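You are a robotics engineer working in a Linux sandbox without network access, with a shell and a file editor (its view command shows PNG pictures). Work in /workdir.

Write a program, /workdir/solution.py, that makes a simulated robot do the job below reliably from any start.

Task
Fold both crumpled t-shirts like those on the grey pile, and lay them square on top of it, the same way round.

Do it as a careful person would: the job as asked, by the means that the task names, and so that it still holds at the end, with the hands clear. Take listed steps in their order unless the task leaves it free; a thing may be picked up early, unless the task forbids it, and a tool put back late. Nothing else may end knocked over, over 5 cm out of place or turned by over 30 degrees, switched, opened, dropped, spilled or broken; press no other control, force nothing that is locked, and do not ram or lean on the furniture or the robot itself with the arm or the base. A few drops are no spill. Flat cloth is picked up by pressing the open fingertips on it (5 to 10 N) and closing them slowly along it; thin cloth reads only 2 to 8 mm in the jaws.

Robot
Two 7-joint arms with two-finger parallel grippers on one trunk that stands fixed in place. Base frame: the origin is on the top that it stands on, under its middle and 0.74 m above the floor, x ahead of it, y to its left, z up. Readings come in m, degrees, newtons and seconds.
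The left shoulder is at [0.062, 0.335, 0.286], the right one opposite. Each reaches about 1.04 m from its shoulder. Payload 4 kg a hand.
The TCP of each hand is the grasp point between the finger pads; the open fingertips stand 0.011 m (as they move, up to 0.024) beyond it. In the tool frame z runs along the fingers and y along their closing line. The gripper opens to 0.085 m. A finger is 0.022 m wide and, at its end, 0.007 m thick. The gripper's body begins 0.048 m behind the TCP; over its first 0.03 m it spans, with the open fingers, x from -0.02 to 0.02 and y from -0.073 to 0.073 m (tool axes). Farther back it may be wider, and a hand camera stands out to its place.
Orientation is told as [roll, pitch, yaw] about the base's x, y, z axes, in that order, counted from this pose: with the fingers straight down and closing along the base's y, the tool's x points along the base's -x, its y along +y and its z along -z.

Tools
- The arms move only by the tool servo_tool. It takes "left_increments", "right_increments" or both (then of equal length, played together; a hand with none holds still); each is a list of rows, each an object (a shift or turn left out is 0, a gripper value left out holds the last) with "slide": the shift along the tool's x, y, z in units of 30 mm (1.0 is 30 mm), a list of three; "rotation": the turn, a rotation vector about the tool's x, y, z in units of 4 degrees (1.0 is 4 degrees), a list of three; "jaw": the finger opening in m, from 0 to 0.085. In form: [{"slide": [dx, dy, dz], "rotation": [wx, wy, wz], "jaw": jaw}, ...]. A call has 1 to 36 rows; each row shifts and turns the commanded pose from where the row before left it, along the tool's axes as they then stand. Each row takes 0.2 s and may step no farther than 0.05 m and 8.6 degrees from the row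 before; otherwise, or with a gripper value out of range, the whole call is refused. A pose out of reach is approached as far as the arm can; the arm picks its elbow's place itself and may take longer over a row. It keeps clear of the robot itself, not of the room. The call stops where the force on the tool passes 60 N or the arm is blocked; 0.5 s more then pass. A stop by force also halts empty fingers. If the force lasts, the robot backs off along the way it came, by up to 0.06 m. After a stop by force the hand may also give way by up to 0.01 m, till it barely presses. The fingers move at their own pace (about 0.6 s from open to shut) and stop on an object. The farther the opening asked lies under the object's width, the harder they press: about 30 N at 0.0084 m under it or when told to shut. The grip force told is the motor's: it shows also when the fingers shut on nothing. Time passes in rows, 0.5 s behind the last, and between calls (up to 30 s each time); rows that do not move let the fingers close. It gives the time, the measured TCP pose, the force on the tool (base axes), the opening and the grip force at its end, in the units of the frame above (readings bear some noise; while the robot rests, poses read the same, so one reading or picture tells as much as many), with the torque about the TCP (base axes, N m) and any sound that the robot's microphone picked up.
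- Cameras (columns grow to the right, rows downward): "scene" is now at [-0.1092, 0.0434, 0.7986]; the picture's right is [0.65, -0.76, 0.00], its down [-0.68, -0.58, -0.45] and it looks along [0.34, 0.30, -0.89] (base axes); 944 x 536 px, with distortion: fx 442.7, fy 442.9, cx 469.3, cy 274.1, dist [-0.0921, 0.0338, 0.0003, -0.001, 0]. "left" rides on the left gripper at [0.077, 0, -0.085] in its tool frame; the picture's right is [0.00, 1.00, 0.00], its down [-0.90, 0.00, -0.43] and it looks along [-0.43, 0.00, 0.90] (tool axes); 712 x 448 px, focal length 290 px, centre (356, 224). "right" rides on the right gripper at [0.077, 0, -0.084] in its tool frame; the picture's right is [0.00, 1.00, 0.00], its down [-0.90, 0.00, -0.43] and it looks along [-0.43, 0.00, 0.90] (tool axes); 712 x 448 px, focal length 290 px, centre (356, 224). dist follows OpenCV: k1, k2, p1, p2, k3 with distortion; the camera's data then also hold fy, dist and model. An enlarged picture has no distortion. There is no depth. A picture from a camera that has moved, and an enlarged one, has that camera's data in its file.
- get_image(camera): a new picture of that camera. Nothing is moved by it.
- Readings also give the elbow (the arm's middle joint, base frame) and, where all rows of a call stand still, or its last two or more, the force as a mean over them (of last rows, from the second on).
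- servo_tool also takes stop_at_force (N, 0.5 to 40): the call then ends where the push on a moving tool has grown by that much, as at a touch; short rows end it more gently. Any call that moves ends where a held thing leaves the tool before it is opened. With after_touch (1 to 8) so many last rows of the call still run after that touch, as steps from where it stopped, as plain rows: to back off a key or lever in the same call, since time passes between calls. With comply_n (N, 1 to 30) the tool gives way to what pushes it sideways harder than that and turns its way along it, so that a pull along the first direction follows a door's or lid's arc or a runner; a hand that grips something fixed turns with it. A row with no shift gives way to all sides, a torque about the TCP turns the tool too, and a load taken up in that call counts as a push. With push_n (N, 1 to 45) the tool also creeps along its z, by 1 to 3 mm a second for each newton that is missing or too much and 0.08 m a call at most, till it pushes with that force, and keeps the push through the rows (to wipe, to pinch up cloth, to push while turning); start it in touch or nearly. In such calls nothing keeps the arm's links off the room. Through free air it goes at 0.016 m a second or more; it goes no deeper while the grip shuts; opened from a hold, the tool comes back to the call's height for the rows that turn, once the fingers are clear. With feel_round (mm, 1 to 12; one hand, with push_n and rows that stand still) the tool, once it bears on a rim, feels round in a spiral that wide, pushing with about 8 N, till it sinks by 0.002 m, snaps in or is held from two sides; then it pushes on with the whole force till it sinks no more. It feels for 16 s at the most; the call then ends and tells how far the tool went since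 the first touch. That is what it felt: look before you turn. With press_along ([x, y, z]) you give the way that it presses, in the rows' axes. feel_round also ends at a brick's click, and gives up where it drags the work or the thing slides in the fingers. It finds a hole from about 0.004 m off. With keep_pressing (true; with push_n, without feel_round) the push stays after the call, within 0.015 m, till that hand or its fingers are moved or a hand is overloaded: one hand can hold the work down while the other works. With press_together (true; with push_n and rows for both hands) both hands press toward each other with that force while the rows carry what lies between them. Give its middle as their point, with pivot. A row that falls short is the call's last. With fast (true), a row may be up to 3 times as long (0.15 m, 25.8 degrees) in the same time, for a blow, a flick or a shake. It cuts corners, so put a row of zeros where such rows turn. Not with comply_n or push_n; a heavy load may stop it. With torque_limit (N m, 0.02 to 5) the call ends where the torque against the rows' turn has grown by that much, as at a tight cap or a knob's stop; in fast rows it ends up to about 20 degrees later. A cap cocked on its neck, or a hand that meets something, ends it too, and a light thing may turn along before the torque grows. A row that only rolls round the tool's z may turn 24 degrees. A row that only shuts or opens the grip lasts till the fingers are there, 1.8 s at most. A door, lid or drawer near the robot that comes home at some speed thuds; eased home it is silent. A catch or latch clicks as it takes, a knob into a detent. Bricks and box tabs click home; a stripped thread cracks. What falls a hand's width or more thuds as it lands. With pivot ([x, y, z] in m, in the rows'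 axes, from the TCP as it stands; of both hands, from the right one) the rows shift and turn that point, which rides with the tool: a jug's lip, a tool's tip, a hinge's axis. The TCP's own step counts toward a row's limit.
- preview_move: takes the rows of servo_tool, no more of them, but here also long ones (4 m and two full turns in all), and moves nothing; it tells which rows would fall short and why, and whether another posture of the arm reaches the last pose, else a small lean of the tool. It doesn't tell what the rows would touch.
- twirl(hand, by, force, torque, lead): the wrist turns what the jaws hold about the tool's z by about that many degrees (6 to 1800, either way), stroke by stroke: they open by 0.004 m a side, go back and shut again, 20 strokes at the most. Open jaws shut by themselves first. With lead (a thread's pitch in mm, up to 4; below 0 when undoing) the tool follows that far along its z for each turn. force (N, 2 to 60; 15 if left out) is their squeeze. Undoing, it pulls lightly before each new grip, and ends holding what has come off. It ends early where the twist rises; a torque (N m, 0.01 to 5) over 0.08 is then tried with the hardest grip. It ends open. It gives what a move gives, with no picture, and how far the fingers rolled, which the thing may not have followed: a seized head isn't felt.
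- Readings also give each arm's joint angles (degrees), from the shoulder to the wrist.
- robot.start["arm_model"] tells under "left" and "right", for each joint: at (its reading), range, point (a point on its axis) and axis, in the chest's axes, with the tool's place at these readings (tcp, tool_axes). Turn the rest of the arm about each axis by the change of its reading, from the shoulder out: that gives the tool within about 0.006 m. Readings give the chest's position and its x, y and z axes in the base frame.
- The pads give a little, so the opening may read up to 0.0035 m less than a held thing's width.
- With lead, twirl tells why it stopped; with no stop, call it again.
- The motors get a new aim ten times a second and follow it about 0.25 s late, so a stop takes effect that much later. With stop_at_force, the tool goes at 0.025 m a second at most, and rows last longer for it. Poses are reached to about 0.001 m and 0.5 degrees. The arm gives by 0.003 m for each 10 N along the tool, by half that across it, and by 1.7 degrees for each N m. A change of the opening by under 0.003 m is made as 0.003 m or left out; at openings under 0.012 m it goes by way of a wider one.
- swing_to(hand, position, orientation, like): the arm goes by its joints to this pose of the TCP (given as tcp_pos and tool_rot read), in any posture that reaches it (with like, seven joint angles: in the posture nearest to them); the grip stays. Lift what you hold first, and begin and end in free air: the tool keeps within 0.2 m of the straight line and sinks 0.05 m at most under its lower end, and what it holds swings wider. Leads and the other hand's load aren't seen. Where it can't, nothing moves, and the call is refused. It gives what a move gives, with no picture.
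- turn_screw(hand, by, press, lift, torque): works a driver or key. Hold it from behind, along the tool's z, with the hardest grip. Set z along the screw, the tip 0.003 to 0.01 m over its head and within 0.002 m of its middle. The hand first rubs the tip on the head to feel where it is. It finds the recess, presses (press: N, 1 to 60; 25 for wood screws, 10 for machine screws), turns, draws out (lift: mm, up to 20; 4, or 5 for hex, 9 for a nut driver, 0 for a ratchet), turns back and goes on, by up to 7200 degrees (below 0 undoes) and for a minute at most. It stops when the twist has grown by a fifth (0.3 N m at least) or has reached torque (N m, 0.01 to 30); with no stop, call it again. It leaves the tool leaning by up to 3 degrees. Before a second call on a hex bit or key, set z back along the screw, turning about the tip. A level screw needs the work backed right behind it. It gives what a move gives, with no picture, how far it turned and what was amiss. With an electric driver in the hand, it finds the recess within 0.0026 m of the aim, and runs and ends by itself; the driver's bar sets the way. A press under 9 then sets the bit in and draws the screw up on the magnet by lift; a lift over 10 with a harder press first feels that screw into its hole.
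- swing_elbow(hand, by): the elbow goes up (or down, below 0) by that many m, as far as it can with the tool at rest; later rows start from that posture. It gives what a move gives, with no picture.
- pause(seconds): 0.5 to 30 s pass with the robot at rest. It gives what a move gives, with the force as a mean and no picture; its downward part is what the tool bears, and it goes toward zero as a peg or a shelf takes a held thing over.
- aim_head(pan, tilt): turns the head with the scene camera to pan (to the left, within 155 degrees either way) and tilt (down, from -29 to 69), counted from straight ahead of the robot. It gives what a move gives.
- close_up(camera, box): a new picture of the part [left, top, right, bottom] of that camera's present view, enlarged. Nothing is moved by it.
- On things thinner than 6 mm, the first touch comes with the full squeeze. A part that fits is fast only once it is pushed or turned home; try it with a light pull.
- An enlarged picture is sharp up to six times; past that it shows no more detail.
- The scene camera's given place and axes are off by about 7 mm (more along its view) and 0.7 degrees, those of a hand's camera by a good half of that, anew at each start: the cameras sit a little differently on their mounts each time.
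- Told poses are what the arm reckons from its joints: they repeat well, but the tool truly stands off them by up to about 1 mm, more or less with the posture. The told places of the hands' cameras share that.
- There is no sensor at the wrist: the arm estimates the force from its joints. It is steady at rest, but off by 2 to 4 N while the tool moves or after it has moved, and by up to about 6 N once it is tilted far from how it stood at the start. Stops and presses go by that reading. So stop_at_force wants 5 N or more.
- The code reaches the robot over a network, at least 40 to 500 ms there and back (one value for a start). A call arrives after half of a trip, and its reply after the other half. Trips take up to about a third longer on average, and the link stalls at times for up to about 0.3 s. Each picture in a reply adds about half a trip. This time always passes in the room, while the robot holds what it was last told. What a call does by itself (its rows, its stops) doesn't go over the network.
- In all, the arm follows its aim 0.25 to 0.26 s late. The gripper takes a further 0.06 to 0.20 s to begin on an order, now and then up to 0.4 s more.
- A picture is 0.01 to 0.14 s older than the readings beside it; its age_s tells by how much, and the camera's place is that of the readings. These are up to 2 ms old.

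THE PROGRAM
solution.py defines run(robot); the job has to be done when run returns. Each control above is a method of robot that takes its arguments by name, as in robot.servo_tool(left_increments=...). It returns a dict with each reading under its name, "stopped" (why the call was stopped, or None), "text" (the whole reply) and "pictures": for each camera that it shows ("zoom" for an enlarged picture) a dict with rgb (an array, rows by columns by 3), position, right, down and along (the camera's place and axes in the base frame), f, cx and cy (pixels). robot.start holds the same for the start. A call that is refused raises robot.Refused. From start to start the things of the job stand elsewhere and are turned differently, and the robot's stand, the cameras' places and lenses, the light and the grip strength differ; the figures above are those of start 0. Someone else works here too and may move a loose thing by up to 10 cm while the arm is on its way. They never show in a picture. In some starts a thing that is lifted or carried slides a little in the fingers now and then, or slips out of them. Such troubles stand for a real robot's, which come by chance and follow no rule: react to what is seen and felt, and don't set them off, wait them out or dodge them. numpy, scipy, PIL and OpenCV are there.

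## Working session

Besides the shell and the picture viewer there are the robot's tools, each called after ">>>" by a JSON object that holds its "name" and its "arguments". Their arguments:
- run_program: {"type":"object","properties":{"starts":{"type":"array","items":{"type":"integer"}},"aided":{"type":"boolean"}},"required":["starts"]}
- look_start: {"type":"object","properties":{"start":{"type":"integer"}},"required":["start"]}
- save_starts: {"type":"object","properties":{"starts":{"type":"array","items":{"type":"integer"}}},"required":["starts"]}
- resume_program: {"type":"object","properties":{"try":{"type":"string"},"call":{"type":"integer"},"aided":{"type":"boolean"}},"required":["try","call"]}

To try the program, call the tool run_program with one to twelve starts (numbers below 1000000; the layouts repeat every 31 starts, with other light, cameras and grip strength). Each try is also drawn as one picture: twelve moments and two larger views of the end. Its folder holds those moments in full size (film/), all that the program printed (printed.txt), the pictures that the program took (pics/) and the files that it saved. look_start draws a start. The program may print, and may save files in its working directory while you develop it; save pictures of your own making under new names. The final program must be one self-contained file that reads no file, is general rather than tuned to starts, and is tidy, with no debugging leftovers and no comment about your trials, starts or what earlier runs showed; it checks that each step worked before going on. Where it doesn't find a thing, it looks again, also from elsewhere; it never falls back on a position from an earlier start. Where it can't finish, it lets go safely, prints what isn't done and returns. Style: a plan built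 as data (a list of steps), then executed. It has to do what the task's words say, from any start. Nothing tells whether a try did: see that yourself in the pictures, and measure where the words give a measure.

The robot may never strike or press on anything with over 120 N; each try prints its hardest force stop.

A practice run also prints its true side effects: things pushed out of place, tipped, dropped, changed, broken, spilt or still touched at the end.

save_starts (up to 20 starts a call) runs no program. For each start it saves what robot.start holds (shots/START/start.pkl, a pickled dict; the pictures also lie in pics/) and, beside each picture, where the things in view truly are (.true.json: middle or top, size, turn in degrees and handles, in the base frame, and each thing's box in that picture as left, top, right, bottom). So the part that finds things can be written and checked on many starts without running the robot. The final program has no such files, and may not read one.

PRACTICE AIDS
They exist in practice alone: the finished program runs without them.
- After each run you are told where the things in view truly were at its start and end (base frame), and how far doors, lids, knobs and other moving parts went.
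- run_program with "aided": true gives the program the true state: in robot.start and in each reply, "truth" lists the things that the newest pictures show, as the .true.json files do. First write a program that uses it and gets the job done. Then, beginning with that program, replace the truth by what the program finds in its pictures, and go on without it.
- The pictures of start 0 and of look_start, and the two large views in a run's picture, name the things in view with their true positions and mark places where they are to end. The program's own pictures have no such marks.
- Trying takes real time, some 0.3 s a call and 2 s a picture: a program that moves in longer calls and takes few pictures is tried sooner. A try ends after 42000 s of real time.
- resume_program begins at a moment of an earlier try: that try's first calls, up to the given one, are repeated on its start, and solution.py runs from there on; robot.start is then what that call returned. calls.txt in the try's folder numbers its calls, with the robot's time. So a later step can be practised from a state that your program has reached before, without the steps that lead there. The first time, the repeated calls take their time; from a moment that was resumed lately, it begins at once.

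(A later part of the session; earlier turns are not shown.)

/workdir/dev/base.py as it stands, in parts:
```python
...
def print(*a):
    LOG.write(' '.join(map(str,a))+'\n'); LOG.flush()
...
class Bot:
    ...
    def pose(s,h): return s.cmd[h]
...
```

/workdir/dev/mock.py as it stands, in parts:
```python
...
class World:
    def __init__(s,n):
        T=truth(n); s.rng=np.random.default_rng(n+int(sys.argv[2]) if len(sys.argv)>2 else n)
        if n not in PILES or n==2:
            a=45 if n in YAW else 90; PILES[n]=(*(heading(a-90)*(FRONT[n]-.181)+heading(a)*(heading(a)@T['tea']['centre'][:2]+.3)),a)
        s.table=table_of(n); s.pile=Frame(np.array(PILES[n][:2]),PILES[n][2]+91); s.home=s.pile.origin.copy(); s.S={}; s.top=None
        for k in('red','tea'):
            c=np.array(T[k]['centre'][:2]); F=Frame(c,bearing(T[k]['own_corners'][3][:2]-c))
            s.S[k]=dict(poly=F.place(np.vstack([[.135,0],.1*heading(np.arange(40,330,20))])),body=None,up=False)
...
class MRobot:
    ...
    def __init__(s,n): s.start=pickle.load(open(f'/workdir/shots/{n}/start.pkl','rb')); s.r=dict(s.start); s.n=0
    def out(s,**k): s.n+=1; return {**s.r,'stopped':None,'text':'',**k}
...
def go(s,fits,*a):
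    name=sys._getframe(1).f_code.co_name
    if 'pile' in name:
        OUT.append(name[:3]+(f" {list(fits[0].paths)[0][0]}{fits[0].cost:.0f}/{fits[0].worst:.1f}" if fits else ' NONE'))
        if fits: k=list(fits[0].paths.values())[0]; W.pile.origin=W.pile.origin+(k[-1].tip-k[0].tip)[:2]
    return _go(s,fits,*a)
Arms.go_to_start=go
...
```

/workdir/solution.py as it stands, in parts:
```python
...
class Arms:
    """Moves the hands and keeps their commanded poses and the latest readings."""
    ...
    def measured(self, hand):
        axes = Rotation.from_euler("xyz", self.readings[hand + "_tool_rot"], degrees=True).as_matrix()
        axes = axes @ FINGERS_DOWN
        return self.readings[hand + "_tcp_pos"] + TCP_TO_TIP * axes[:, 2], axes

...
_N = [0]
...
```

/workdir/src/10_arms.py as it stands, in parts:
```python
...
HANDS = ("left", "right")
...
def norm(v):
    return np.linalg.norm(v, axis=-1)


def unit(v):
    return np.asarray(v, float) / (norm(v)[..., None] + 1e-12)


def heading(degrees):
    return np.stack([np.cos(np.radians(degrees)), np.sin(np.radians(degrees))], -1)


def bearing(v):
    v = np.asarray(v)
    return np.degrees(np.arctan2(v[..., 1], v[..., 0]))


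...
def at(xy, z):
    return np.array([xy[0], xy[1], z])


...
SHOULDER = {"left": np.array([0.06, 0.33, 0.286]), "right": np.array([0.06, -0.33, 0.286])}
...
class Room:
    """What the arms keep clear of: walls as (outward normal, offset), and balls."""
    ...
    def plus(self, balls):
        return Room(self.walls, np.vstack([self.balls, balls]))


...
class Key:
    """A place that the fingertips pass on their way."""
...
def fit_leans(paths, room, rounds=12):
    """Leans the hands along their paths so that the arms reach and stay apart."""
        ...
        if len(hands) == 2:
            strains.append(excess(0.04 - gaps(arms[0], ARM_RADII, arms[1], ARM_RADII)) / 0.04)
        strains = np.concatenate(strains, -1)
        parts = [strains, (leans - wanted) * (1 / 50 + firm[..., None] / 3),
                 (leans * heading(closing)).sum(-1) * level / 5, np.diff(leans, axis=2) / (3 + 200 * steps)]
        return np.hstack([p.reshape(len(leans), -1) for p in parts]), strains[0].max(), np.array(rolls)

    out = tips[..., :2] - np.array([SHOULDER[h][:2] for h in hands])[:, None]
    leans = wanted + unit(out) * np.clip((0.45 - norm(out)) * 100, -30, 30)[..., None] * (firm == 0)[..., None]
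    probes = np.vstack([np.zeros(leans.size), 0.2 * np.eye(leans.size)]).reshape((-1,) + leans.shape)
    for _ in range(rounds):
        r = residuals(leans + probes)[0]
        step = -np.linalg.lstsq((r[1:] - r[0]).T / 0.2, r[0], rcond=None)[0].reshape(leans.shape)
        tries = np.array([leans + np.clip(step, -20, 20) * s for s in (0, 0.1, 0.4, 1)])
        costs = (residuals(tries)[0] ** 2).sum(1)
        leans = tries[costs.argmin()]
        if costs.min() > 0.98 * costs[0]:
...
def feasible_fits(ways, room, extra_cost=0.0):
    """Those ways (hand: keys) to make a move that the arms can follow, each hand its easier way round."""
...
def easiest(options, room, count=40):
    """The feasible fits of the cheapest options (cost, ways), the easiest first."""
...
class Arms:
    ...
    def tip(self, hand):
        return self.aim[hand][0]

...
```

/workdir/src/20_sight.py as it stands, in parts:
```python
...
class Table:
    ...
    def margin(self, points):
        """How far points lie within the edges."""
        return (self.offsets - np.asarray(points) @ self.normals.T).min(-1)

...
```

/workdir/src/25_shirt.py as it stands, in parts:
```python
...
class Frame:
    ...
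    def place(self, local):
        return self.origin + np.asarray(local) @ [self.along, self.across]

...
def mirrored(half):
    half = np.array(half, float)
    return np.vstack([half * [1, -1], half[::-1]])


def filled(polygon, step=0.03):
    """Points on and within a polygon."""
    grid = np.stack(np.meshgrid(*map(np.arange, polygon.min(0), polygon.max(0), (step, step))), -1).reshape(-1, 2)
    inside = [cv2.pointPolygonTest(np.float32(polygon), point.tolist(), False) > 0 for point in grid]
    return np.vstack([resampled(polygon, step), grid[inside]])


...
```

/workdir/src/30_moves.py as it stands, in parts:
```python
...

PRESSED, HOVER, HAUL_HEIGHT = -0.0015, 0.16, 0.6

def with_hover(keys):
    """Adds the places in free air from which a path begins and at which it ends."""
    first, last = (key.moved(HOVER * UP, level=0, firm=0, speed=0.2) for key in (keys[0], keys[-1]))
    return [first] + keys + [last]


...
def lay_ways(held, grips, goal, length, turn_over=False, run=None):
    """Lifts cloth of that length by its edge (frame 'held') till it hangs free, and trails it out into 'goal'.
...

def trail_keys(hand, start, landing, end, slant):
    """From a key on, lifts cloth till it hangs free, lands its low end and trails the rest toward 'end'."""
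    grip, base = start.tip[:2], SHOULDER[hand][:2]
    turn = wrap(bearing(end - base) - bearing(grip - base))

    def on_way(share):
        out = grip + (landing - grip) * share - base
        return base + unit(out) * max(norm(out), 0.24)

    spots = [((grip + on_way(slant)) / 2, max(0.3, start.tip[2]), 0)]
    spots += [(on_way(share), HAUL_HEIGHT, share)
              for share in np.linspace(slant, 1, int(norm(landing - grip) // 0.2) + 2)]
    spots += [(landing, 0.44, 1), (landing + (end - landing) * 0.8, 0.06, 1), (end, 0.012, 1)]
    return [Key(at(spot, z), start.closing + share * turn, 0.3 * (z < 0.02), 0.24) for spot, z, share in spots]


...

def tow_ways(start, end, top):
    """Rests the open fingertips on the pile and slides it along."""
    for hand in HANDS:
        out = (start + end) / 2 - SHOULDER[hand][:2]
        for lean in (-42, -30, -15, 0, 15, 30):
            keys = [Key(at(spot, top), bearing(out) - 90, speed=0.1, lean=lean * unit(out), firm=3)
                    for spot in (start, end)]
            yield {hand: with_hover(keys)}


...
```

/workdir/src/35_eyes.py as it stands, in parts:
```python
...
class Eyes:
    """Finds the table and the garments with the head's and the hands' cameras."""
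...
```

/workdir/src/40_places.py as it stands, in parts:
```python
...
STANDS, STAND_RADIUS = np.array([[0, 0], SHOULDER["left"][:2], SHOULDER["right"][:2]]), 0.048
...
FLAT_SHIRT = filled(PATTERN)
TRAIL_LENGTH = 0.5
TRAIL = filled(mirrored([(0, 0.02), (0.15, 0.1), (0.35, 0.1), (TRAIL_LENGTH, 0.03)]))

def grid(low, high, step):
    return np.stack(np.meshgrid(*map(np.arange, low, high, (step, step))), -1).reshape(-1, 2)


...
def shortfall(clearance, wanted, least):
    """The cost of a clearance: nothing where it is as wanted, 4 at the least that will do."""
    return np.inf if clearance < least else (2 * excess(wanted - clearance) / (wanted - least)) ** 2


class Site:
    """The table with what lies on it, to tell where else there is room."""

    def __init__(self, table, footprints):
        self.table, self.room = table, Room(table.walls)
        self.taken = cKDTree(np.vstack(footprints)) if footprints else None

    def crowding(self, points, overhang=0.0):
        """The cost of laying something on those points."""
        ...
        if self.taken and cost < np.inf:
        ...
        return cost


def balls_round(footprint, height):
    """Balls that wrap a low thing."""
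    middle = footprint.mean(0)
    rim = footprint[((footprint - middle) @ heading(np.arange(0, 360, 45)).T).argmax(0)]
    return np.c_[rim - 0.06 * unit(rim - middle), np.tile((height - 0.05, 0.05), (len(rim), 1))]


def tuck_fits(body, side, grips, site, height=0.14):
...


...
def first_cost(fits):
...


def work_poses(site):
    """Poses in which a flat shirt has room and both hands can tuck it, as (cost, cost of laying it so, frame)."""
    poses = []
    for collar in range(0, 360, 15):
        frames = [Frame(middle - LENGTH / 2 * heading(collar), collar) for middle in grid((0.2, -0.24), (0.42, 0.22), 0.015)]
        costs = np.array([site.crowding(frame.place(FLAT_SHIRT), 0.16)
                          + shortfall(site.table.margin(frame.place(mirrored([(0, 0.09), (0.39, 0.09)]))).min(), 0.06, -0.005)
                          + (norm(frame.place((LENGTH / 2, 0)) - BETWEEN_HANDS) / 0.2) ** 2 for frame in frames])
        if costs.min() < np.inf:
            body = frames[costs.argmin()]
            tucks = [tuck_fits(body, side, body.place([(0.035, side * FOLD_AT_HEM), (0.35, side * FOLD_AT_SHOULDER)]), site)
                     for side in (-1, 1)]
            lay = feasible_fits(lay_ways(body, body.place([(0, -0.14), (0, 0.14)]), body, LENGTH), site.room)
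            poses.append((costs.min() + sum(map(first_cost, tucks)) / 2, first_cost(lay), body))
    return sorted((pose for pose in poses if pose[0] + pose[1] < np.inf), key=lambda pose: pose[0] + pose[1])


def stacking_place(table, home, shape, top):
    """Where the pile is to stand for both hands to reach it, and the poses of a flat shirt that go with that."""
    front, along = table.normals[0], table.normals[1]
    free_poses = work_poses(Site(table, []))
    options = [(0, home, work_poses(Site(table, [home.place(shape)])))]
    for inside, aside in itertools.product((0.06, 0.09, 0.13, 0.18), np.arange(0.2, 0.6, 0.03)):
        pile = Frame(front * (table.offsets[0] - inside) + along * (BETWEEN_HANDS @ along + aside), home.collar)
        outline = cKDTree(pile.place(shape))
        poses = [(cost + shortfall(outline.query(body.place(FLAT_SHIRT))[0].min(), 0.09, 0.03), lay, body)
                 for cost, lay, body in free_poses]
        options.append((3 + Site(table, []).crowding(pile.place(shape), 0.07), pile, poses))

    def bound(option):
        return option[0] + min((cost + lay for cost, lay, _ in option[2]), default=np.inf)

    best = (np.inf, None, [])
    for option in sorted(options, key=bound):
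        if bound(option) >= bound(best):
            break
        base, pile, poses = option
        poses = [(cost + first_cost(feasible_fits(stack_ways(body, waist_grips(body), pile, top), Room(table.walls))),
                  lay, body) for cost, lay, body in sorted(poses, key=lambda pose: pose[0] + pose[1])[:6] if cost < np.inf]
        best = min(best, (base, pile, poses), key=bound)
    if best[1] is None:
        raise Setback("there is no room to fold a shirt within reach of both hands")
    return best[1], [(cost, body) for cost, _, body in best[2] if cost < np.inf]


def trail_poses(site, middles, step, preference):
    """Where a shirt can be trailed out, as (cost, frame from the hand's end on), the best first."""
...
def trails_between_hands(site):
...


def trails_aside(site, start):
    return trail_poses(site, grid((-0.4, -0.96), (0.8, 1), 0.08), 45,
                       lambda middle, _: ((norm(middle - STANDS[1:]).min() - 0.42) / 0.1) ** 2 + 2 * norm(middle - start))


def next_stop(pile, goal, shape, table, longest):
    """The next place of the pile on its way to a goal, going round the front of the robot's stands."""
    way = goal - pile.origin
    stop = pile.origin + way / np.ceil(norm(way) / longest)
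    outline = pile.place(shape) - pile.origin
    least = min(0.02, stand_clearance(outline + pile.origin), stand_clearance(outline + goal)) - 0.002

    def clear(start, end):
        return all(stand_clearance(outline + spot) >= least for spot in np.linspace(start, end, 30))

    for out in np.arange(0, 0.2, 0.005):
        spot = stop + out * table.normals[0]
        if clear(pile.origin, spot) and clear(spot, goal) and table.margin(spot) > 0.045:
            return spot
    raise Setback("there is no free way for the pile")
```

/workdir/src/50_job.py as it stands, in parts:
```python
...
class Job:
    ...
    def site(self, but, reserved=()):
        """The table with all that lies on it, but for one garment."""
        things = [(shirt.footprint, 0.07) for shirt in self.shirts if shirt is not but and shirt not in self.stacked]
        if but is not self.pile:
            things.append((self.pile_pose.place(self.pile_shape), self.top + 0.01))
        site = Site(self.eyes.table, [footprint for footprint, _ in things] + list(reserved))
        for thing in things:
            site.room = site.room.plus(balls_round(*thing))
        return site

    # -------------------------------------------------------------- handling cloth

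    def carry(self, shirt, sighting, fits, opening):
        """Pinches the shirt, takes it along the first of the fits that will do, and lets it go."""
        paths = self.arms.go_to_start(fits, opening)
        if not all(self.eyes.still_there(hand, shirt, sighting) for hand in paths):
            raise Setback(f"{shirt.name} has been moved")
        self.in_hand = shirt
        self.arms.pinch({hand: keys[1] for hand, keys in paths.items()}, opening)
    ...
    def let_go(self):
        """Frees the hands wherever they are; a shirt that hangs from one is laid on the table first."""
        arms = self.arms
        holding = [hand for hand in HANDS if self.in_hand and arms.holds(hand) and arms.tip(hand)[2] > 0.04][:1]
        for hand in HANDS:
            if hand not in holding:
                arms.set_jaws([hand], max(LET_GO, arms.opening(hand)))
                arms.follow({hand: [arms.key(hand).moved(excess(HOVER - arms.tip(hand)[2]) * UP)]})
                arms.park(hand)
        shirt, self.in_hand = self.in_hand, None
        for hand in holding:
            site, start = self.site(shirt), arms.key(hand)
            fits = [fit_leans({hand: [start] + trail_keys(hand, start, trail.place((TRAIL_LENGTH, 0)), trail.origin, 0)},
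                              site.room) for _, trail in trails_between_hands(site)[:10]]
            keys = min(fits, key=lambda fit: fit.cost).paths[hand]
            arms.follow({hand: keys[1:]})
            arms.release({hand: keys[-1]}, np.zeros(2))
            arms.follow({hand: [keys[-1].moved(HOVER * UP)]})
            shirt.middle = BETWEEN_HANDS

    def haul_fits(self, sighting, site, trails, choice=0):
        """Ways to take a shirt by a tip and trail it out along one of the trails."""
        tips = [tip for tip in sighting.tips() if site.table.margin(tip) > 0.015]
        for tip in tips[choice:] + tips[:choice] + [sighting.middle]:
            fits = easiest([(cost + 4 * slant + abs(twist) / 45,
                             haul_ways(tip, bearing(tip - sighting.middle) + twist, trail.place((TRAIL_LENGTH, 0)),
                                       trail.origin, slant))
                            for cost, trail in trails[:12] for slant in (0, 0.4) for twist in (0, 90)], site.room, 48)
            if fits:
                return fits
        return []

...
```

```bash
cd /workdir && python3 - <<'E'
p='/workdir/src/30_moves.py'; s=open(p).read()
a=s.index("def trail_keys"); b=s.index("def tow_ways")
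s=s[:a]+'''def round_stand(hand, start, end):
    """Points on the straight way from start to end, bent round the front of that arm's stand."""
    base = SHOULDER[hand][:2]
    first, last = bearing(start - base), bearing(end - base)
    if abs(last - first) > 110:
        corners = [start, *(base + 0.23 * heading(np.linspace(first, last, 5)[1:-1])), end]
    else:
        corners = [start, end]
    points = np.vstack([np.linspace(a, b, int(norm(b - a) // 0.16) + 2)[1:] for a, b in zip(corners, corners[1:])])
    points = np.vstack([start, points]) - base
    return base + unit(points) * np.maximum(norm(points), 0.23)[:, None]


def trail_keys(hand, start, trail, slant=False):
    """From a key on, lifts cloth till it hangs free, lands its low end and trails the rest out."""
    grip, base = start.tip[:2], SHOULDER[hand][:2]
    way = round_stand(hand, grip, trail.place((TRAIL_LENGTH, 0)))[int(slant):]
    spots = [((grip + way[0]) / 2, max(0.3, start.tip[2]))] + [(spot, HAUL_HEIGHT) for spot in way]
    spots += [(way[-1], 0.44), (trail.place((0.1, 0)), 0.06), (trail.origin, 0.012)]
    return [Key(at(spot, z), start.closing + 0.7 * (bearing(spot - base) - bearing(grip - base)), 0.3 * (z < 0.02), 0.24)
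            for spot, z in spots]


def haul_ways(hand, grip, closing, trail, slant):
    start = Key(at(grip, PRESSED), closing, 1.0)
    yield {hand: with_hover([start] + trail_keys(hand, start, trail, slant))}


'''+s[b:]
s=s.replace("PRESSED, HOVER, HAUL_HEIGHT = -0.0015, 0.16, 0.6","PRESSED, HOVER, HAUL_HEIGHT, TRAIL_LENGTH = -0.0015, 0.16, 0.6, 0.5")
open(p,'w').write(s)
p='/workdir/src/40_places.py'; s=open(p).read()
s=s.replace("TRAIL_LENGTH = 0.5\n","")
s=s.replace('''    return trail_poses(site, grid((-0.4, -0.96), (0.8, 1), 0.08), 45,''','''    middles = grid((-0.4, -0.96), (0.8, 1), 0.06)
    return trail_poses(site, middles[np.abs(middles[:, 1]) > 0.45], 45,''')
s=s.replace('''def next_stop''','''def haul_cost(hand, grip, trail, table):
    """Grows where hanging cloth would pass beyond the table's edge, by the head's post or far from the arm."""
    way = round_stand(hand, grip, trail.place((TRAIL_LENGTH, 0)))
    return (shortfall(table.margin(way).min(), 0.06, -0.1) + shortfall(norm(way[1:]).min(), 0.2, 0.08)
            + shortfall(0.95 - norm(np.vstack([way, trail.origin]) - SHOULDER[hand][:2]).max(), 0.35, 0.1))


def next_stop''')
open(p,'w').write(s)
p='/workdir/src/50_job.py'; s=open(p).read()
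a=s.index("            fits = easiest([(cost + 4 * slant"); b=s.index("            if fits:\n                return fits")
s=s[:a]+'''            fits = easiest([(cost + haul_cost(hand, tip, trail, site.table) + 4 * slant + twist / 45,
                             haul_ways(hand, tip, bearing(tip - sighting.middle) + twist, trail, slant))
                            for cost, trail in trails[:200] for hand in HANDS
                            for slant in (False, True) for twist in (0, 90)], site.room, 60)
'''+s[b:]
open(p,'w').write(s)
E
cat > dev/t5.py <<'E'
import sys; sys.argv=[0,'[]']; exec(open('/workdir/dev/mock.py').read())
shape=filled(mirrored([(-.115,.095),(.115,.095)]))
for n in (6,7,13,0,23,1,5,30,18,2):
    W=World(n); t=time.time()
    print(n,[(round(c,1),round(l,1),b.collar,*np.round(b.place((.21,0)),2).tolist()) for c,l,b in [(float(c),float(l),b) for c,l,b in work_poses(Site(W.table,[]))[:8]]])
    try:
        P,ps=stacking_place(W.table,W.pile,shape,.065); print('   ',P.origin,[(round(float(c),1),b.collar) for c,b in ps],'%.0fs'%(time.time()-t))
    except Setback as e: print(e)
E
export OMP_NUM_THREADS=1 OPENBLAS_NUM_THREADS=1; python3 dev/t5.py
```

```text
6 [(7.4, 5.1, 105, 0.21, 0.09)]
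    [0.3 0.5] [(16.1, 105)] 14s
7 []
there is no room to fold a shirt within reach of both hands
13 [(3.1, 3.8, 105, 0.23, 0.09), (6.0, 6.2, 60, 0.22, -0.09), (7.8, 4.5, 120, 0.23, -0.15), (6.2, 6.2, 300, 0.22, 0.09), (7.7, 5.1, 240, 0.23, 0.15), (11.4, 7.3, 315, 0.22, 0.1), (11.3, 8.9, 45, 0.22, -0.1)]
    [0.32 0.47] [(9.6, 105), (15.2, 60)] 40s
0 [(1.3, 2.0, 105, 0.26, 0.08), (1.3, 2.0, 255, 0.26, -0.08), (2.7, 3.9, 240, 0.24, 0.15), (3.4, 5.1, 300, 0.23, 0.09), (3.4, 5.2, 60, 0.23, -0.09), (4.2, 4.5, 120, 0.23, -0.15), (5.0, 3.9, 315, 0.25, 0.1)]
    [0.33 0.47] [(6.7, 105), (11.7, 60)] 61s
23 [(0.5, 1.0, 255, 0.29, -0.05), (0.5, 1.0, 105, 0.29, 0.05), (1.2, 2.5, 240, 0.27, 0.1), (1.3, 2.5, 120, 0.27, -0.1), (2.3, 3.6, 45, 0.26, -0.09), (2.3, 3.6, 315, 0.26, 0.09), (1.2, 4.8, 60, 0.26, -0.04), (1.8, 5.1, 300, 0.25, 0.06)]
    [0.38 0.44] [(14.1, 255), (5.0, 105), (10.6, 120), (7.3, 60)] 53s
1 [(1.6, 2.5, 255, 0.29, 0.13), (1.1, 3.1, 240, 0.27, 0.12), (2.3, 2.9, 135, 0.3, 0.17), (2.2, 3.6, 315, 0.26, 0.09), (2.1, 4.0, 330, 0.29, 0.13), (1.0, 5.5, 225, 0.27, 0.09), (2.7, 4.2, 300, 0.25, 0.09), (2.6, 4.6, 150, 0.32, 0.2)]
    [0.645 0.32 ] [(19.6, 240), (6.6, 135), (16.5, 225), (8.4, 210)] 49s
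5 [(1.6, 2.5, 255, 0.29, 0.13), (1.1, 3.1, 240, 0.27, 0.12), (2.3, 2.9, 135, 0.3, 0.17), (2.2, 3.6, 315, 0.26, 0.09), (2.1, 4.0, 330, 0.29, 0.13), (1.0, 5.7, 225, 0.27, 0.09), (2.7, 4.4, 300, 0.25, 0.09), (2.6, 4.6, 150, 0.32, 0.2)]
    [0.645 0.32 ] [(19.6, 240), (6.6, 135), (16.5, 225), (22.6, 255)] 44s
30 [(1.3, 2.0, 105, 0.26, 0.08), (1.3, 2.0, 255, 0.26, -0.08), (3.5, 4.5, 120, 0.23, -0.15), (3.4, 5.4, 60, 0.23, -0.09), (4.9, 3.9, 45, 0.25, -0.1), (4.0, 4.9, 240, 0.24, 0.15), (3.4, 5.9, 300, 0.23, 0.09)]
    [0.279 0.225] [(17.8, 105), (16.9, 90), (24.1, 285)] 28s
18 [(0.5, 1.0, 255, 0.29, -0.05), (0.5, 1.0, 105, 0.29, 0.05), (1.2, 2.5, 240, 0.27, 0.1), (1.3, 2.5, 120, 0.27, -0.1), (2.3, 3.6, 45, 0.26, -0.09), (1.2, 4.8, 60, 0.26, -0.04), (1.8, 5.1, 300, 0.25, 0.06), (2.3, 4.9, 315, 0.26, 0.09)]
    [0.329 0.275] [(11.4, 105), (12.7, 120), (10.7, 90)] 36s
2 [(0.5, 1.0, 255, 0.29, -0.05), (0.5, 1.0, 105, 0.29, 0.05), (1.2, 2.5, 240, 0.27, 0.1), (1.3, 2.5, 120, 0.27, -0.1), (2.3, 3.6, 45, 0.26, -0.09), (2.3, 3.6, 315, 0.26, 0.09), (1.2, 4.8, 60, 0.26, -0.04), (1.8, 5.1, 300, 0.25, 0.06)]
    [0.329 0.477] [(16.2, 255), (6.5, 105), (12.0, 120), (9.5, 60)] 44s
```

```bash
cd /workdir && python3 - <<'E'
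p='/workdir/src/40_places.py'; s=open(p).read()
a=s.index("        if costs.min() < np.inf:\n            body = frames"); b=s.index("def stacking_place")
s=s[:a]+'''        origins, tried = np.array([frame.origin for frame in frames]), [(np.inf, 0, None)]
        while len(tried) < 6 and costs.min() + 2.5 < min(map(total, tried)):
            body = frames[costs.argmin()]
            tucks = [tuck_fits(body, side, body.place([(0.035, side * FOLD_AT_HEM), (0.35, side * FOLD_AT_SHOULDER)]), site)
                     for side in (-1, 1)]
            lays = feasible_fits(lay_ways(body, body.place([(0, -0.14), (0, 0.14)]), body, LENGTH), site.room) if all(tucks) else []
            tried.append((costs.min() + sum(map(first_cost, tucks)) / 2,
                          (first_cost(lays) + min(first_cost(lays[1:]), 12)) / 2, body))
            costs[norm(origins - body.origin) < 0.04] = np.inf
        poses.append(min(tried, key=total))
    return sorted((pose for pose in poses if total(pose) < np.inf), key=total)


'''+s[b:]
s=s.replace('''def work_poses''','''def total(pose):
    return pose[0] + pose[1]


def work_poses''')
s=s.replace("key=lambda pose: pose[0] + pose[1])[:6]","key=total)[:8]").replace("min((cost + lay for cost, lay, _ in option[2]), default=np.inf)","min(map(total, option[2]), default=np.inf)")
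s=s.replace('''    options = [(0, home, work_poses(Site(table, [home.place(shape)])))]
''','''    within_reach = norm(home.origin - STANDS[1:]).max() < 0.85
    options = [(0, home, work_poses(Site(table, [home.place(shape)])))] if within_reach else []
''')
s=s.replace("site.crowding(frame.place(FLAT_SHIRT), 0.16)","site.crowding(frame.place(FLAT_SHIRT), 0.2)")
open(p,'w').write(s)
p='/workdir/src/50_job.py'; s=open(p).read()
s=s.replace("trail_keys(hand, start, trail.place((TRAIL_LENGTH, 0)), trail.origin, 0)","trail_keys(hand, start, trail)")
open(p,'w').write(s)
E
cat > dev/trace.py <<'E'


# ---- development logging
import time as _time, sys as _sys, pickle as _pickle, traceback as _tb, builtins as _b
_LOG = open('log.txt', 'w'); _N = [0]; _T0 = _time.time(); _TRUTH = {}; _K = [0]; _LIMIT = [7200]
np.set_printoptions(precision=3, suppress=True, linewidth=250)
def log(*a):
    _LOG.write(' '.join(map(str, a)) + '\n'); _LOG.flush()
def print(*a):
    log('#', _N[0], *a)
    if 'Not done' in a[0] and _K[0] >= 0: _b.print(*a); _K[0] = -100
_call0 = Arms.call
def _call(self, control, **k):
    t = _time.time(); _N[0] += 1
    if t - _T0 > _LIMIT[0]: raise RuntimeError('time limit')
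    try:
        o = _call0(self, control, **k)
    except self.robot.Refused as e:
        log('#  REFUSED', control, str(e)[:150], {a: np.round(b, 2) for a, b in k.items() if a in ('position', 'like')}); raise
    hs = [h for h in HANDS if h + '_increments' in k or k.get('hand') == h] if control != 'preview_move' else []
    log(f"[{_N[0]}] {control[:7]} r{_time.time()-t:.0f}/{_time.time()-_T0:.0f} t{o.get('clock')} {o.get('stopped') or ''}",
        *[f"{h[0]}{len(k.get(h+'_increments', []))}: {self.measured(h)[0]} F{np.round(o[h+'_contact_force']).astype(int)} w{o[h+'_width']} q{np.round(o[h+'_joint angles']).astype(int)}" for h in hs])
    for a, b in o.items():
        if 'reach,' in a or 'fall short' in a or 'sound' in a: log('#    !!', a, str(b)[:200])
    if control in ('get_image', 'close_up'):
        for t_ in o.get('truth', []): _TRUTH[t_['name'][:3]] = t_
    return o
Arms.call = _call
_sight0 = Eyes.sight
def _sight(self, g, *a, **k):
    S = _sight0(self, g, *a, **k); c = S.chart; _K[0] += 1
    key = 'fol' if g.tint is None else 'red' if g.tint[0] > 0 else 'tea'; T = _TRUTH.get(key)
    rgb = np.uint8(np.clip(np.exp(c.light[..., None] + np.dstack([c.tint[..., 0], 0 * c.light, c.tint[..., 1]]) - c.tint.sum(-1, keepdims=True) / 3) * 228 - 8, 0, 255))
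    _pickle.dump(dict(png=cv2.imencode('.png', np.dstack([rgb, np.uint8(c.seen)]))[1], corner=c.corner, cell=c.cell, tint=g.tint, truth=dict(_TRUTH), key=key,
                      table=(self.table.normals, self.table.offsets), by=_sys._getframe(1).f_code.co_name), open(f's{_N[0]:04d}.pkl', 'wb'))
    log('  sight', key, S.middle, int(S.hidden.sum()), T and [T.get(x) for x in ('own_corners', 'neck', 'lies_open', 'top_z')] if key != 'fol' else T)
    return S
Eyes.sight = _sight
_go0 = Arms.go_to_start
def _go(self, fits, *a):
    f = _sys._getframe(1); f = f.f_back if f.f_code.co_name == 'carry' else f
    log('#', _N[0], 'r%.0f' % (_time.time() - _T0), f.f_locals.get('move', f.f_code.co_name), [(''.join(h[0] for h in x.paths), round(float(x.cost), 1), round(float(x.worst), 1)) for x in fits[:2]])
    return _go0(self, fits, *a)
Arms.go_to_start = _go
_run0 = run
def run(robot):
    if 'left_tcp_pos' not in robot.start: robot.start.update(robot.pause(seconds=0.5))
    try: (variant(robot) if 'variant' in globals() else _run0(robot))
    except Exception: log('#', _tb.format_exc()[-900:]); _b.print('crash')
    log('#', _N[0], 'r%.0f' % (_time.time() - _T0), 'end')
E
cat > dev/build.sh <<'E'
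#!/bin/bash
# build.sh [variant]
cd /workdir; cat src/*.py dev/trace.py ${1:+dev/keytab.py dev/$1.py} > solution.py; python3 -m py_compile solution.py; rm -rf __pycache__; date
E
chmod +x dev/build.sh; export OMP_NUM_THREADS=1 OPENBLAS_NUM_THREADS=1; (python3 dev/mock.py 0,5,18 & python3 dev/mock.py 13,29,20; wait) | cut -c1-700; dev/build.sh
```

```text
13 129s 27 set_ NONE | ! the arms find no way to  FAIL
0 141s 27 set_ NONE | ! the arms find no way to  FAIL
5 94s 112 set_ 7/0.5[0.38 0.6 ] | haul 3/0.2[0.33 0.04] | ends 3/0.4 | hem 23/0.8 c240[0.3  0.07] | tuck 0/0.2 | tuck 0/0.0 | tow NONE | ! the arms find no way to  FAIL
29 157s 424 set_ 13/0.7[0.32 0.54] | haul 2/0.2[0.33 0.04] | ends 3/0.3 | hem 11/0.7 c120[0.26 0.12] | tuck 2/0.2 | tuck 1/0.1 | tow l0/0.0 | stac 4/0.2[0.65 0.32] | haul 2/0.3[0.33 0.04] | hem 45/0.8 c210[0.29 0.07] | haul 2/0.1[0.29 0.04] | ! the second shirt does no | haul 5/0.4[ 0.25 -0.  ] | ends 4/0.3 | hem 15/0.8 c210[0.29 0.07] | tuck 0/0.1 | tuck 0/0.0 | stac 8/0.9[0.65 0.32] | pus l0/0.2 END
18 155s 191 haul 3/0.5[ 0.33 -0.16] | ends 3/0.2 | hem 11/0.3 c105[ 0.33 -0.09] | tuck 1/0.3 | tuck 0/0.0 | stac 8/0.5[0.33 0.28] | haul 9/0.9[ 0.33 -0.16] | hem 12/0.5 c90[ 0.37 -0.09] | tuck 1/0.2 | tuck 0/0.1 | stac 8/0.4[0.33 0.28] END
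20 157s 234 set_ 6/0.6[ 0.2 -0.6] | haul 3/0.5[ 0.33 -0.04] | ends 2/0.2 | hem 6/0.5 c105[0.32 0.02] | tuck 0/0.1 | tow l0/0.0 | stac 4/0.3[0.38 0.41] | haul 5/0.7[ 0.33 -0.04] | pus l0/0.1 | pus l1/0.4 END
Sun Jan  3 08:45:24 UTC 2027
```

```bash
cd /workdir && python3 - <<'E'
p='/workdir/src/30_moves.py'; s=open(p).read()
a=s.index("def round_stand"); b=s.index("def tow_ways")
s=s[:a]+'''def haul_route(hand, start, trail, berth):
    """Points from start to a trail's far end, as high as the arm is at ease, round the front of its stand."""
    base, end = SHOULDER[hand][:2], trail.place((TRAIL_LENGTH, 0))
    first, last = bearing(start - base), bearing(end - base)
    corners = [start, *(base + berth * heading(np.linspace(first, last, 5 if abs(last - first) > 110 else 2)[1:-1])), end]
    points = np.vstack([start] + [np.linspace(a, b, int(norm(b - a) // 0.16) + 2)[1:]
                                  for a, b in zip(corners, corners[1:])]) - base
    radii = np.maximum(norm(points), berth)
    return np.c_[base + unit(points) * radii[:, None],
                 np.interp(radii, (0.2, 0.31, 0.55, 0.8), (0.3, HAUL_HEIGHT, HAUL_HEIGHT, 0.38))]


def trail_keys(hand, start, route, trail):
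    """From a key on, lifts cloth till it hangs free, lands its low end and trails the rest out."""
    base = SHOULDER[hand][:2]
    tips = [at((start.tip + route[0]) / 2, max(0.25, start.tip[2])), *route, at(route[-1], min(0.44, route[-1, 2])),
            at(trail.place((0.1, 0)), 0.06), at(trail.origin, 0.012)]
    return [Key(tip, start.closing + 0.7 * (bearing(tip[:2] - base) - bearing(start.tip[:2] - base)),
                0.3 * (tip[2] < 0.02), 0.24) for tip in tips]


def haul_ways(hand, grip, closing, route, trail):
    start = Key(at(grip, PRESSED), closing, 1.0)
    yield {hand: with_hover([start] + trail_keys(hand, start, route, trail))}


'''+s[b:]
open(p,'w').write(s)
p='/workdir/src/40_places.py'; s=open(p).read()
a=s.index("def haul_cost"); b=s.index("def next_stop")
s=s[:a]+s[b:]
s=s.replace('''

def balls_round''','''
    def hauls(self, hand, grip, trails):
        """Routes to the trails as (cost, route, trail): cloth should hang over the table and brush nothing."""
        for (cost, trail), berth in itertools.product(trails[:200], (0.21, 0.31)):
            route = haul_route(hand, grip, trail, berth)
            below = route[1:, :2]
            cost += (shortfall(self.table.margin(below).min(), 0.06, -0.1) + shortfall(norm(below).min(), 0.2, 0.08)
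                     + shortfall(-norm(np.vstack([below, trail.origin]) - SHOULDER[hand][:2]).max(), -0.6, -0.9)
                     + shortfall(-norm(grip - SHOULDER[hand][:2]), -0.65, -0.95)
                     + shortfall(route[:, 2].max(), HAUL_HEIGHT, 0.45))
            if self.things and (self.things.query(below)[0] < 0.08)[route[1:, 2] < HAUL_HEIGHT - 0.02].any():
                cost += 30
            yield cost, route, trail


def balls_round''')
s=s.replace('''    def __init__(self, table, footprints):
        self.table, self.room = table, Room(table.walls)
        self.taken = cKDTree(np.vstack(footprints)) if footprints else None
''','''    def __init__(self, table, things=(), reserved=()):
        """Things are (footprint, height); reserved are footprints that are to stay free."""
        footprints = [footprint for footprint, _ in things]
        self.table, self.room = table, Room(table.walls)
        self.things = cKDTree(np.vstack(footprints)) if things else None
        self.taken = cKDTree(np.vstack([*footprints, *reserved])) if things else None
        for thing in things:
            self.room = self.room.plus(balls_round(*thing))
''')
s=s.replace("Site(table, [])","Site(table)").replace("Site(table, [home.place(shape)])","Site(table, [(home.place(shape), top)])")
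open(p,'w').write(s)
p='/workdir/src/50_job.py'; s=open(p).read()
a=s.index("            fits = easiest([(cost + haul_cost"); b=s.index("            if fits:\n                return fits")
s=s[:a]+'''            fits = easiest([(cost + twist / 45, haul_ways(hand, tip, bearing(tip - sighting.middle) + twist, route, trail))
                            for hand in HANDS for cost, route, trail in site.hauls(hand, tip, trails)
                            for twist in (0, 90)], site.room, 60)
'''+s[b:]
a=s.index("        site = Site(self.eyes.table, [footprint"); b=s.index("    # -------------------------------------------------------------- handling")
s=s[:a]+"        return Site(self.eyes.table, things, reserved)\n\n"+s[b:]
s=s.replace('''            fits = [fit_leans({hand: [start] + trail_keys(hand, start, trail)},
                              site.room) for _, trail in trails_between_hands(site)[:10]]
            keys = min(fits, key=lambda fit: fit.cost).paths[hand]
''','''            hauls = sorted(site.hauls(hand, start.tip[:2], trails_between_hands(site)), key=lambda haul: haul[0])
            fits = [fit_leans({hand: [start] + trail_keys(hand, start, route, trail)}, site.room)
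                    for _, route, trail in hauls[:10]]
            keys = min(fits, key=lambda fit: fit.cost).paths[hand]
''')
open(p,'w').write(s)
p='/workdir/src/10_arms.py'; s=open(p).read()
s=s.replace("(firm == 0)[..., None]","((norm(wanted) == 0) & (firm == 0))[..., None]")
open(p,'w').write(s)
E
export OMP_NUM_THREADS=1 OPENBLAS_NUM_THREADS=1; (python3 dev/mock.py 0,5 & python3 dev/mock.py 13,24; wait) | cut -c1-700; sed -i 's/_LIMIT = \[7200\]/_LIMIT = [3600]/' dev/trace.py; dev/build.sh
```

```text
13 119s 234 set_ 26/0.9[-0.16  0.66] | haul 5/0.7[0.29 0.04] | ends 5/0.2 | hem 20/0.7 c60[ 0.21 -0.09] | tuck 3/0.5 | tuck 3/0.3 | tow l0/0.0 | stac 9/0.5[0.32 0.41] | haul 31/1.0[ 0.32 -0.01] | hem 22/0.7 c60[ 0.22 -0.09] | stac 8/0.4[0.32 0.41] | pus r1/0.5 | pus l6/0.5 END
0 133s 231 set_ 8/0.9[0.01 0.75] | haul 4/0.9[ 0.3  -0.01] | ends 3/0.4 | hem 15/0.6 c60[ 0.28 -0.07] | tuck 2/0.1 | tuck 1/0.1 | tow l0/0.0 | stac 8/0.8[0.33 0.44] | haul 13/0.9[0.3  0.04] | ends 4/0.3 | hem 9/0.5 c90[0.29 0.05] | tuck 0/0.2 | stac 6/0.3[0.33 0.44] | pus l2/0.4 | pus l3/0.5 END
5 87s 112 set_ 7/0.7[0.38 0.66] | haul 3/0.2[0.29 0.08] | ends 3/0.4 | hem 23/0.8 c240[0.3  0.07] | tuck 0/0.2 | tuck 0/0.0 | tow NONE | ! the arms find no way to  FAIL
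24 115s 218 set_ 5/0.6[ 0.14 -0.66] | haul 2/0.2[ 0.25 -0.04] | ends 4/0.4 | hem 9/0.5 c90[0.29 0.05] | tuck 1/0.1 | tuck 0/0.2 | tow l0/0.0 | stac 6/0.3[0.33 0.44] | haul 5/0.7[0.25 0.  ] | pus r0/0.1 END
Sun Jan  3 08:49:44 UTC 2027
```

>>> {"name": "run_program", "arguments": {"starts": [20,24,18,27,1,0,13,12], "aided": true}}

```text
start 20: the program ran to its end; ended at 915 s after 293 calls; force stops 0; side effects: teal tee is still touched; picture: runs/021_start20/film.png
truly, at the start (base frame, m): red t-shirt middle [0.31, -0.254, 0.026], its own corners (two of the hem, then the upper outer ends) [[0.291, -0.254, 0.001], [0.345, -0.295, 0.001], [0.378, -0.32, 0.005], [0.221, -0.21, 0.001]], the middle of its top edge [0.354, -0.36, 0.001], 24% lying open; teal t-shirt middle [0.371, 0.377, 0.026], its own corners (two of the hem, then the upper outer ends) [[0.385, 0.364, 0.001], [0.376, 0.431, 0.001], [0.371, 0.473, 0.005], [0.402, 0.284, 0.001]], the middle of its top edge [0.417, 0.483, 0.001], 24% lying open
truly, at the end (base frame, m): red t-shirt middle [0.212, -0.534, 0.011], its own corners (two of the hem, then the upper outer ends) [[0.263, -0.476, 0.021], [0.409, -0.541, 0.002], [0.388, -0.522, 0.001], [0.01, -0.545, 0.023]], the middle of its top edge [0.202, -0.596, 0.002], 39% lying open; teal t-shirt middle [0.305, 0.015, 0.008], its own corners (two of the hem, then the upper outer ends) [[0.488, -0.1, 0.012], [0.477, 0.172, 0.023], [0.225, 0.196, 0.02], [0.211, -0.234, 0.004]], the middle of its top edge [0.321, 0.0, 0.003], 67% lying open
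crash

start 24: the program ran to its end; ended at 937 s after 318 calls; force stops 0; side effects: none; picture: runs/021_start24/film.png
truly, at the start (base frame, m): red t-shirt middle [0.31, -0.334, 0.026], its own corners (two of the hem, then the upper outer ends) [[0.292, -0.329, 0.001], [0.329, -0.384, 0.001], [0.353, -0.419, 0.005], [0.24, -0.264, 0.001]], the middle of its top edge [0.317, -0.449, 0.001], 24% lying open; teal t-shirt middle [0.343, 0.3, 0.026], its own corners (two of the hem, then the upper outer ends) [[0.359, 0.29, 0.001], [0.336, 0.353, 0.001], [0.321, 0.393, 0.005], [0.395, 0.216, 0.001]], the middle of its top edge [0.364, 0.413, 0.001], 24% lying open
truly, at the end (base frame, m): red t-shirt middle [0.171, -0.589, 0.011], its own corners (two of the hem, then the upper outer ends) [[0.229, -0.543, 0.02], [0.37, -0.59, 0.014], [0.367, -0.59, 0.002], [-0.029, -0.593, 0.03]], the middle of its top edge [0.162, -0.633, 0.002], 39% lying open; teal t-shirt middle [0.309, 0.018, 0.002], its own corners (two of the hem, then the upper outer ends) [[0.485, -0.176, 0.0], [0.486, 0.095, -0.085], [0.352, 0.169, 0.009], [0.141, -0.172, 0.012]], the middle of its top edge [0.121, 0.08, 0.013], 79% lying open
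crash

start 18: the program ran to its end; ended at 820 s after 276 calls; force stops 0; side effects: none; picture: runs/021_start18/film.png
truly, at the start (base frame, m): red t-shirt middle [0.31, -0.684, 0.026], its own corners (two of the hem, then the upper outer ends) [[0.291, -0.684, 0.001], [0.344, -0.725, 0.001], [0.378, -0.75, 0.005], [0.22, -0.641, 0.001]], the middle of its top edge [0.353, -0.79, 0.001], 24% lying open; teal t-shirt middle [0.338, -0.014, 0.026], its own corners (two of the hem, then the upper outer ends) [[0.349, -0.03, 0.001], [0.355, 0.037, 0.001], [0.358, 0.079, 0.005], [0.349, -0.113, 0.001]], the middle of its top edge [0.406, 0.079, 0.001], 24% lying open
truly, at the end (base frame, m): red t-shirt middle [0.31, -0.684, 0.026], its own corners (two of the hem, then the upper outer ends) [[0.291, -0.684, 0.001], [0.344, -0.725, 0.001], [0.378, -0.75, 0.005], [0.22, -0.641, 0.001]], the middle of its top edge [0.353, -0.79, 0.001], 24% lying open; teal t-shirt middle [0.23, -0.03, 0.011], its own corners (two of the hem, then the upper outer ends) [[0.211, 0.188, 0.002], [0.376, 0.116, 0.003], [0.244, -0.011, 0.001], [0.297, -0.128, 0.007]], the middle of its top edge [0.164, -0.196, 0.021], 44% lying open; folded grey t-shirt middle [0.329, 0.275, 0.031], turned 91.0 degrees; folded grey t-shirt middle [0.33, 0.284, 0.01], turned 89.0 degrees
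Not done: spread the first shirt

start 27: the program ran to its end; ended at 912 s after 326 calls; force stops 0; side effects: teal tee is still touched; picture: runs/021_start27/film.png
truly, at the start (base frame, m): red t-shirt middle [0.296, -0.739, 0.026], its own corners (two of the hem, then the upper outer ends) [[0.281, -0.728, 0.001], [0.297, -0.793, 0.001], [0.308, -0.834, 0.005], [0.253, -0.65, 0.001]], the middle of its top edge [0.264, -0.85, 0.001], 24% lying open; teal t-shirt middle [0.348, -0.12, 0.026], its own corners (two of the hem, then the upper outer ends) [[0.363, -0.132, 0.001], [0.348, -0.067, 0.001], [0.338, -0.026, 0.005], [0.388, -0.211, 0.001]], the middle of its top edge [0.383, -0.011, 0.001], 24% lying open; folded grey t-shirt middle [0.329, 0.175, 0.031], turned 91.0 degrees; folded grey t-shirt middle [0.33, 0.184, 0.01], turned 89.0 degrees
truly, at the end (base frame, m): red t-shirt middle [0.296, -0.739, 0.026], its own corners (two of the hem, then the upper outer ends) [[0.281, -0.728, 0.001], [0.297, -0.793, 0.001], [0.308, -0.834, 0.005], [0.253, -0.65, 0.001]], the middle of its top edge [0.264, -0.85, 0.001], 24% lying open; teal t-shirt middle [0.367, -0.153, 0.005], its own corners (two of the hem, then the upper outer ends) [[0.187, 0.034, 0.005], [0.13, -0.193, 0.001], [0.407, -0.313, 0.001], [0.529, 0.029, 0.009]], the middle of its top edge [0.539, -0.213, -0.037], 83% lying open
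crash

start 1: the program ran to its end; ended at 819 s after 266 calls; force stops 0; side effects: teal tee is still touched; picture: runs/021_start1/film.png
truly, at the start (base frame, m): red t-shirt middle [0.108, -0.145, 0.026], its own corners (two of the hem, then the upper outer ends) [[0.107, -0.126, 0.001], [0.068, -0.181, 0.001], [0.043, -0.215, 0.005], [0.149, -0.055, 0.001]], the middle of its top edge [0.003, -0.191, 0.001], 24% lying open; teal t-shirt middle [0.5, 0.221, 0.026], its own corners (two of the hem, then the upper outer ends) [[0.507, 0.203, 0.001], [0.527, 0.267, 0.001], [0.539, 0.307, 0.005], [0.489, 0.122, 0.001]], the middle of its top edge [0.585, 0.298, 0.001], 24% lying open
truly, at the end (base frame, m): red t-shirt middle [0.431, 0.619, 0.012], its own corners (two of the hem, then the upper outer ends) [[0.396, 0.694, 0.002], [0.347, 0.442, 0.002], [0.349, 0.424, 0.012], [0.558, 0.79, 0.018]], the middle of its top edge [0.381, 0.656, 0.022], 35% lying open; teal t-shirt middle [0.312, 0.096, 0.018], its own corners (two of the hem, then the upper outer ends) [[0.264, 0.029, 0.052], [0.36, -0.005, 0.002], [0.274, -0.088, 0.01], [0.36, 0.32, 0.019]], the middle of its top edge [0.216, 0.139, 0.002], 39% lying open
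crash

start 0: the program ran to its end; ended at 260 s after 194 calls; force stops 0; side effects: none; picture: runs/021_start0/film.png
truly, at the start (base frame, m): red t-shirt middle [0.301, -0.028, 0.026], its own corners (two of the hem, then the upper outer ends) [[0.284, -0.02, 0.001], [0.316, -0.079, 0.001], [0.336, -0.116, 0.005], [0.238, 0.049, 0.001]], the middle of its top edge [0.297, -0.143, 0.001], 24% lying open; teal t-shirt middle [0.303, 0.621, 0.026], its own corners (two of the hem, then the upper outer ends) [[0.314, 0.605, 0.001], [0.316, 0.672, 0.001], [0.317, 0.715, 0.005], [0.319, 0.523, 0.001]], the middle of its top edge [0.364, 0.718, 0.001], 24% lying open
truly, at the end (base frame, m): red t-shirt middle [0.301, -0.028, 0.026], its own corners (two of the hem, then the upper outer ends) [[0.284, -0.02, 0.001], [0.316, -0.079, 0.001], [0.336, -0.116, 0.005], [0.238, 0.049, 0.001]], the middle of its top edge [0.297, -0.143, 0.001], 24% lying open; teal t-shirt middle [0.303, 0.621, 0.026], its own corners (two of the hem, then the upper outer ends) [[0.314, 0.605, 0.001], [0.316, 0.672, 0.001], [0.317, 0.715, 0.005], [0.319, 0.523, 0.001]], the middle of its top edge [0.364, 0.718, 0.001], 24% lying open
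Not done: find the shirts and the pile

start 13: the program ran to its end; ended at 1031 s after 303 calls; force stops 0; side effects: teal tee is still touched; picture: runs/021_start13/film.png
truly, at the start (base frame, m): red t-shirt middle [0.258, -0.068, 0.026], its own corners (two of the hem, then the upper outer ends) [[0.24, -0.063, 0.001], [0.28, -0.117, 0.001], [0.306, -0.15, 0.005], [0.184, -0.003, 0.001]], the middle of its top edge [0.272, -0.182, 0.001], 24% lying open; teal t-shirt middle [0.182, 0.589, 0.026], its own corners (two of the hem, then the upper outer ends) [[0.194, 0.575, 0.001], [0.192, 0.642, 0.001], [0.19, 0.684, 0.005], [0.204, 0.493, 0.001]], the middle of its top edge [0.237, 0.69, 0.001], 24% lying open
truly, at the end (base frame, m): red t-shirt middle [-0.162, 0.614, 0.015], its own corners (two of the hem, then the upper outer ends) [[-0.2, 0.592, 0.002], [-0.187, 0.807, 0.015], [-0.184, 0.801, 0.001], [-0.162, 0.394, 0.001]], the middle of its top edge [-0.087, 0.622, 0.002], 40% lying open; teal t-shirt middle [0.224, 0.026, 0.01], its own corners (two of the hem, then the upper outer ends) [[0.024, 0.156, 0.002], [0.309, 0.263, 0.035], [0.431, -0.049, -0.011], [0.171, -0.171, 0.015]], the middle of its top edge [0.204, -0.097, 0.013], 71% lying open
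crash

start 12: the program ran to its end; ended at 720 s after 279 calls; force stops 0; side effects: none; picture: runs/021_start12/film.png
truly, at the start (base frame, m): red t-shirt middle [0.224, -0.011, 0.026], its own corners (two of the hem, then the upper outer ends) [[0.222, 0.008, 0.001], [0.185, -0.047, 0.001], [0.161, -0.082, 0.005], [0.262, 0.081, 0.001]], the middle of its top edge [0.12, -0.06, 0.001], 24% lying open; teal t-shirt middle [0.615, 0.413, 0.026], its own corners (two of the hem, then the upper outer ends) [[0.615, 0.394, 0.001], [0.658, 0.446, 0.001], [0.685, 0.478, 0.005], [0.568, 0.327, 0.001]], the middle of its top edge [0.724, 0.452, 0.001], 24% lying open
truly, at the end (base frame, m): red t-shirt middle [0.321, 0.105, 0.008], its own corners (two of the hem, then the upper outer ends) [[0.396, -0.135, 0.01], [0.577, 0.103, 0.002], [0.34, 0.271, 0.001], [0.13, 0.019, 0.004]], the middle of its top edge [0.216, 0.196, 0.002], 79% lying open; teal t-shirt middle [0.839, 0.597, 0.055], its own corners (two of the hem, then the upper outer ends) [[0.736, 0.607, 0.052], [0.852, 0.7, 0.047], [0.813, 0.645, 0.045], [0.739, 0.576, 0.029]], the middle of its top edge [0.78, 0.684, 0.043], 30% lying open
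Not done: spread the second shirt
```

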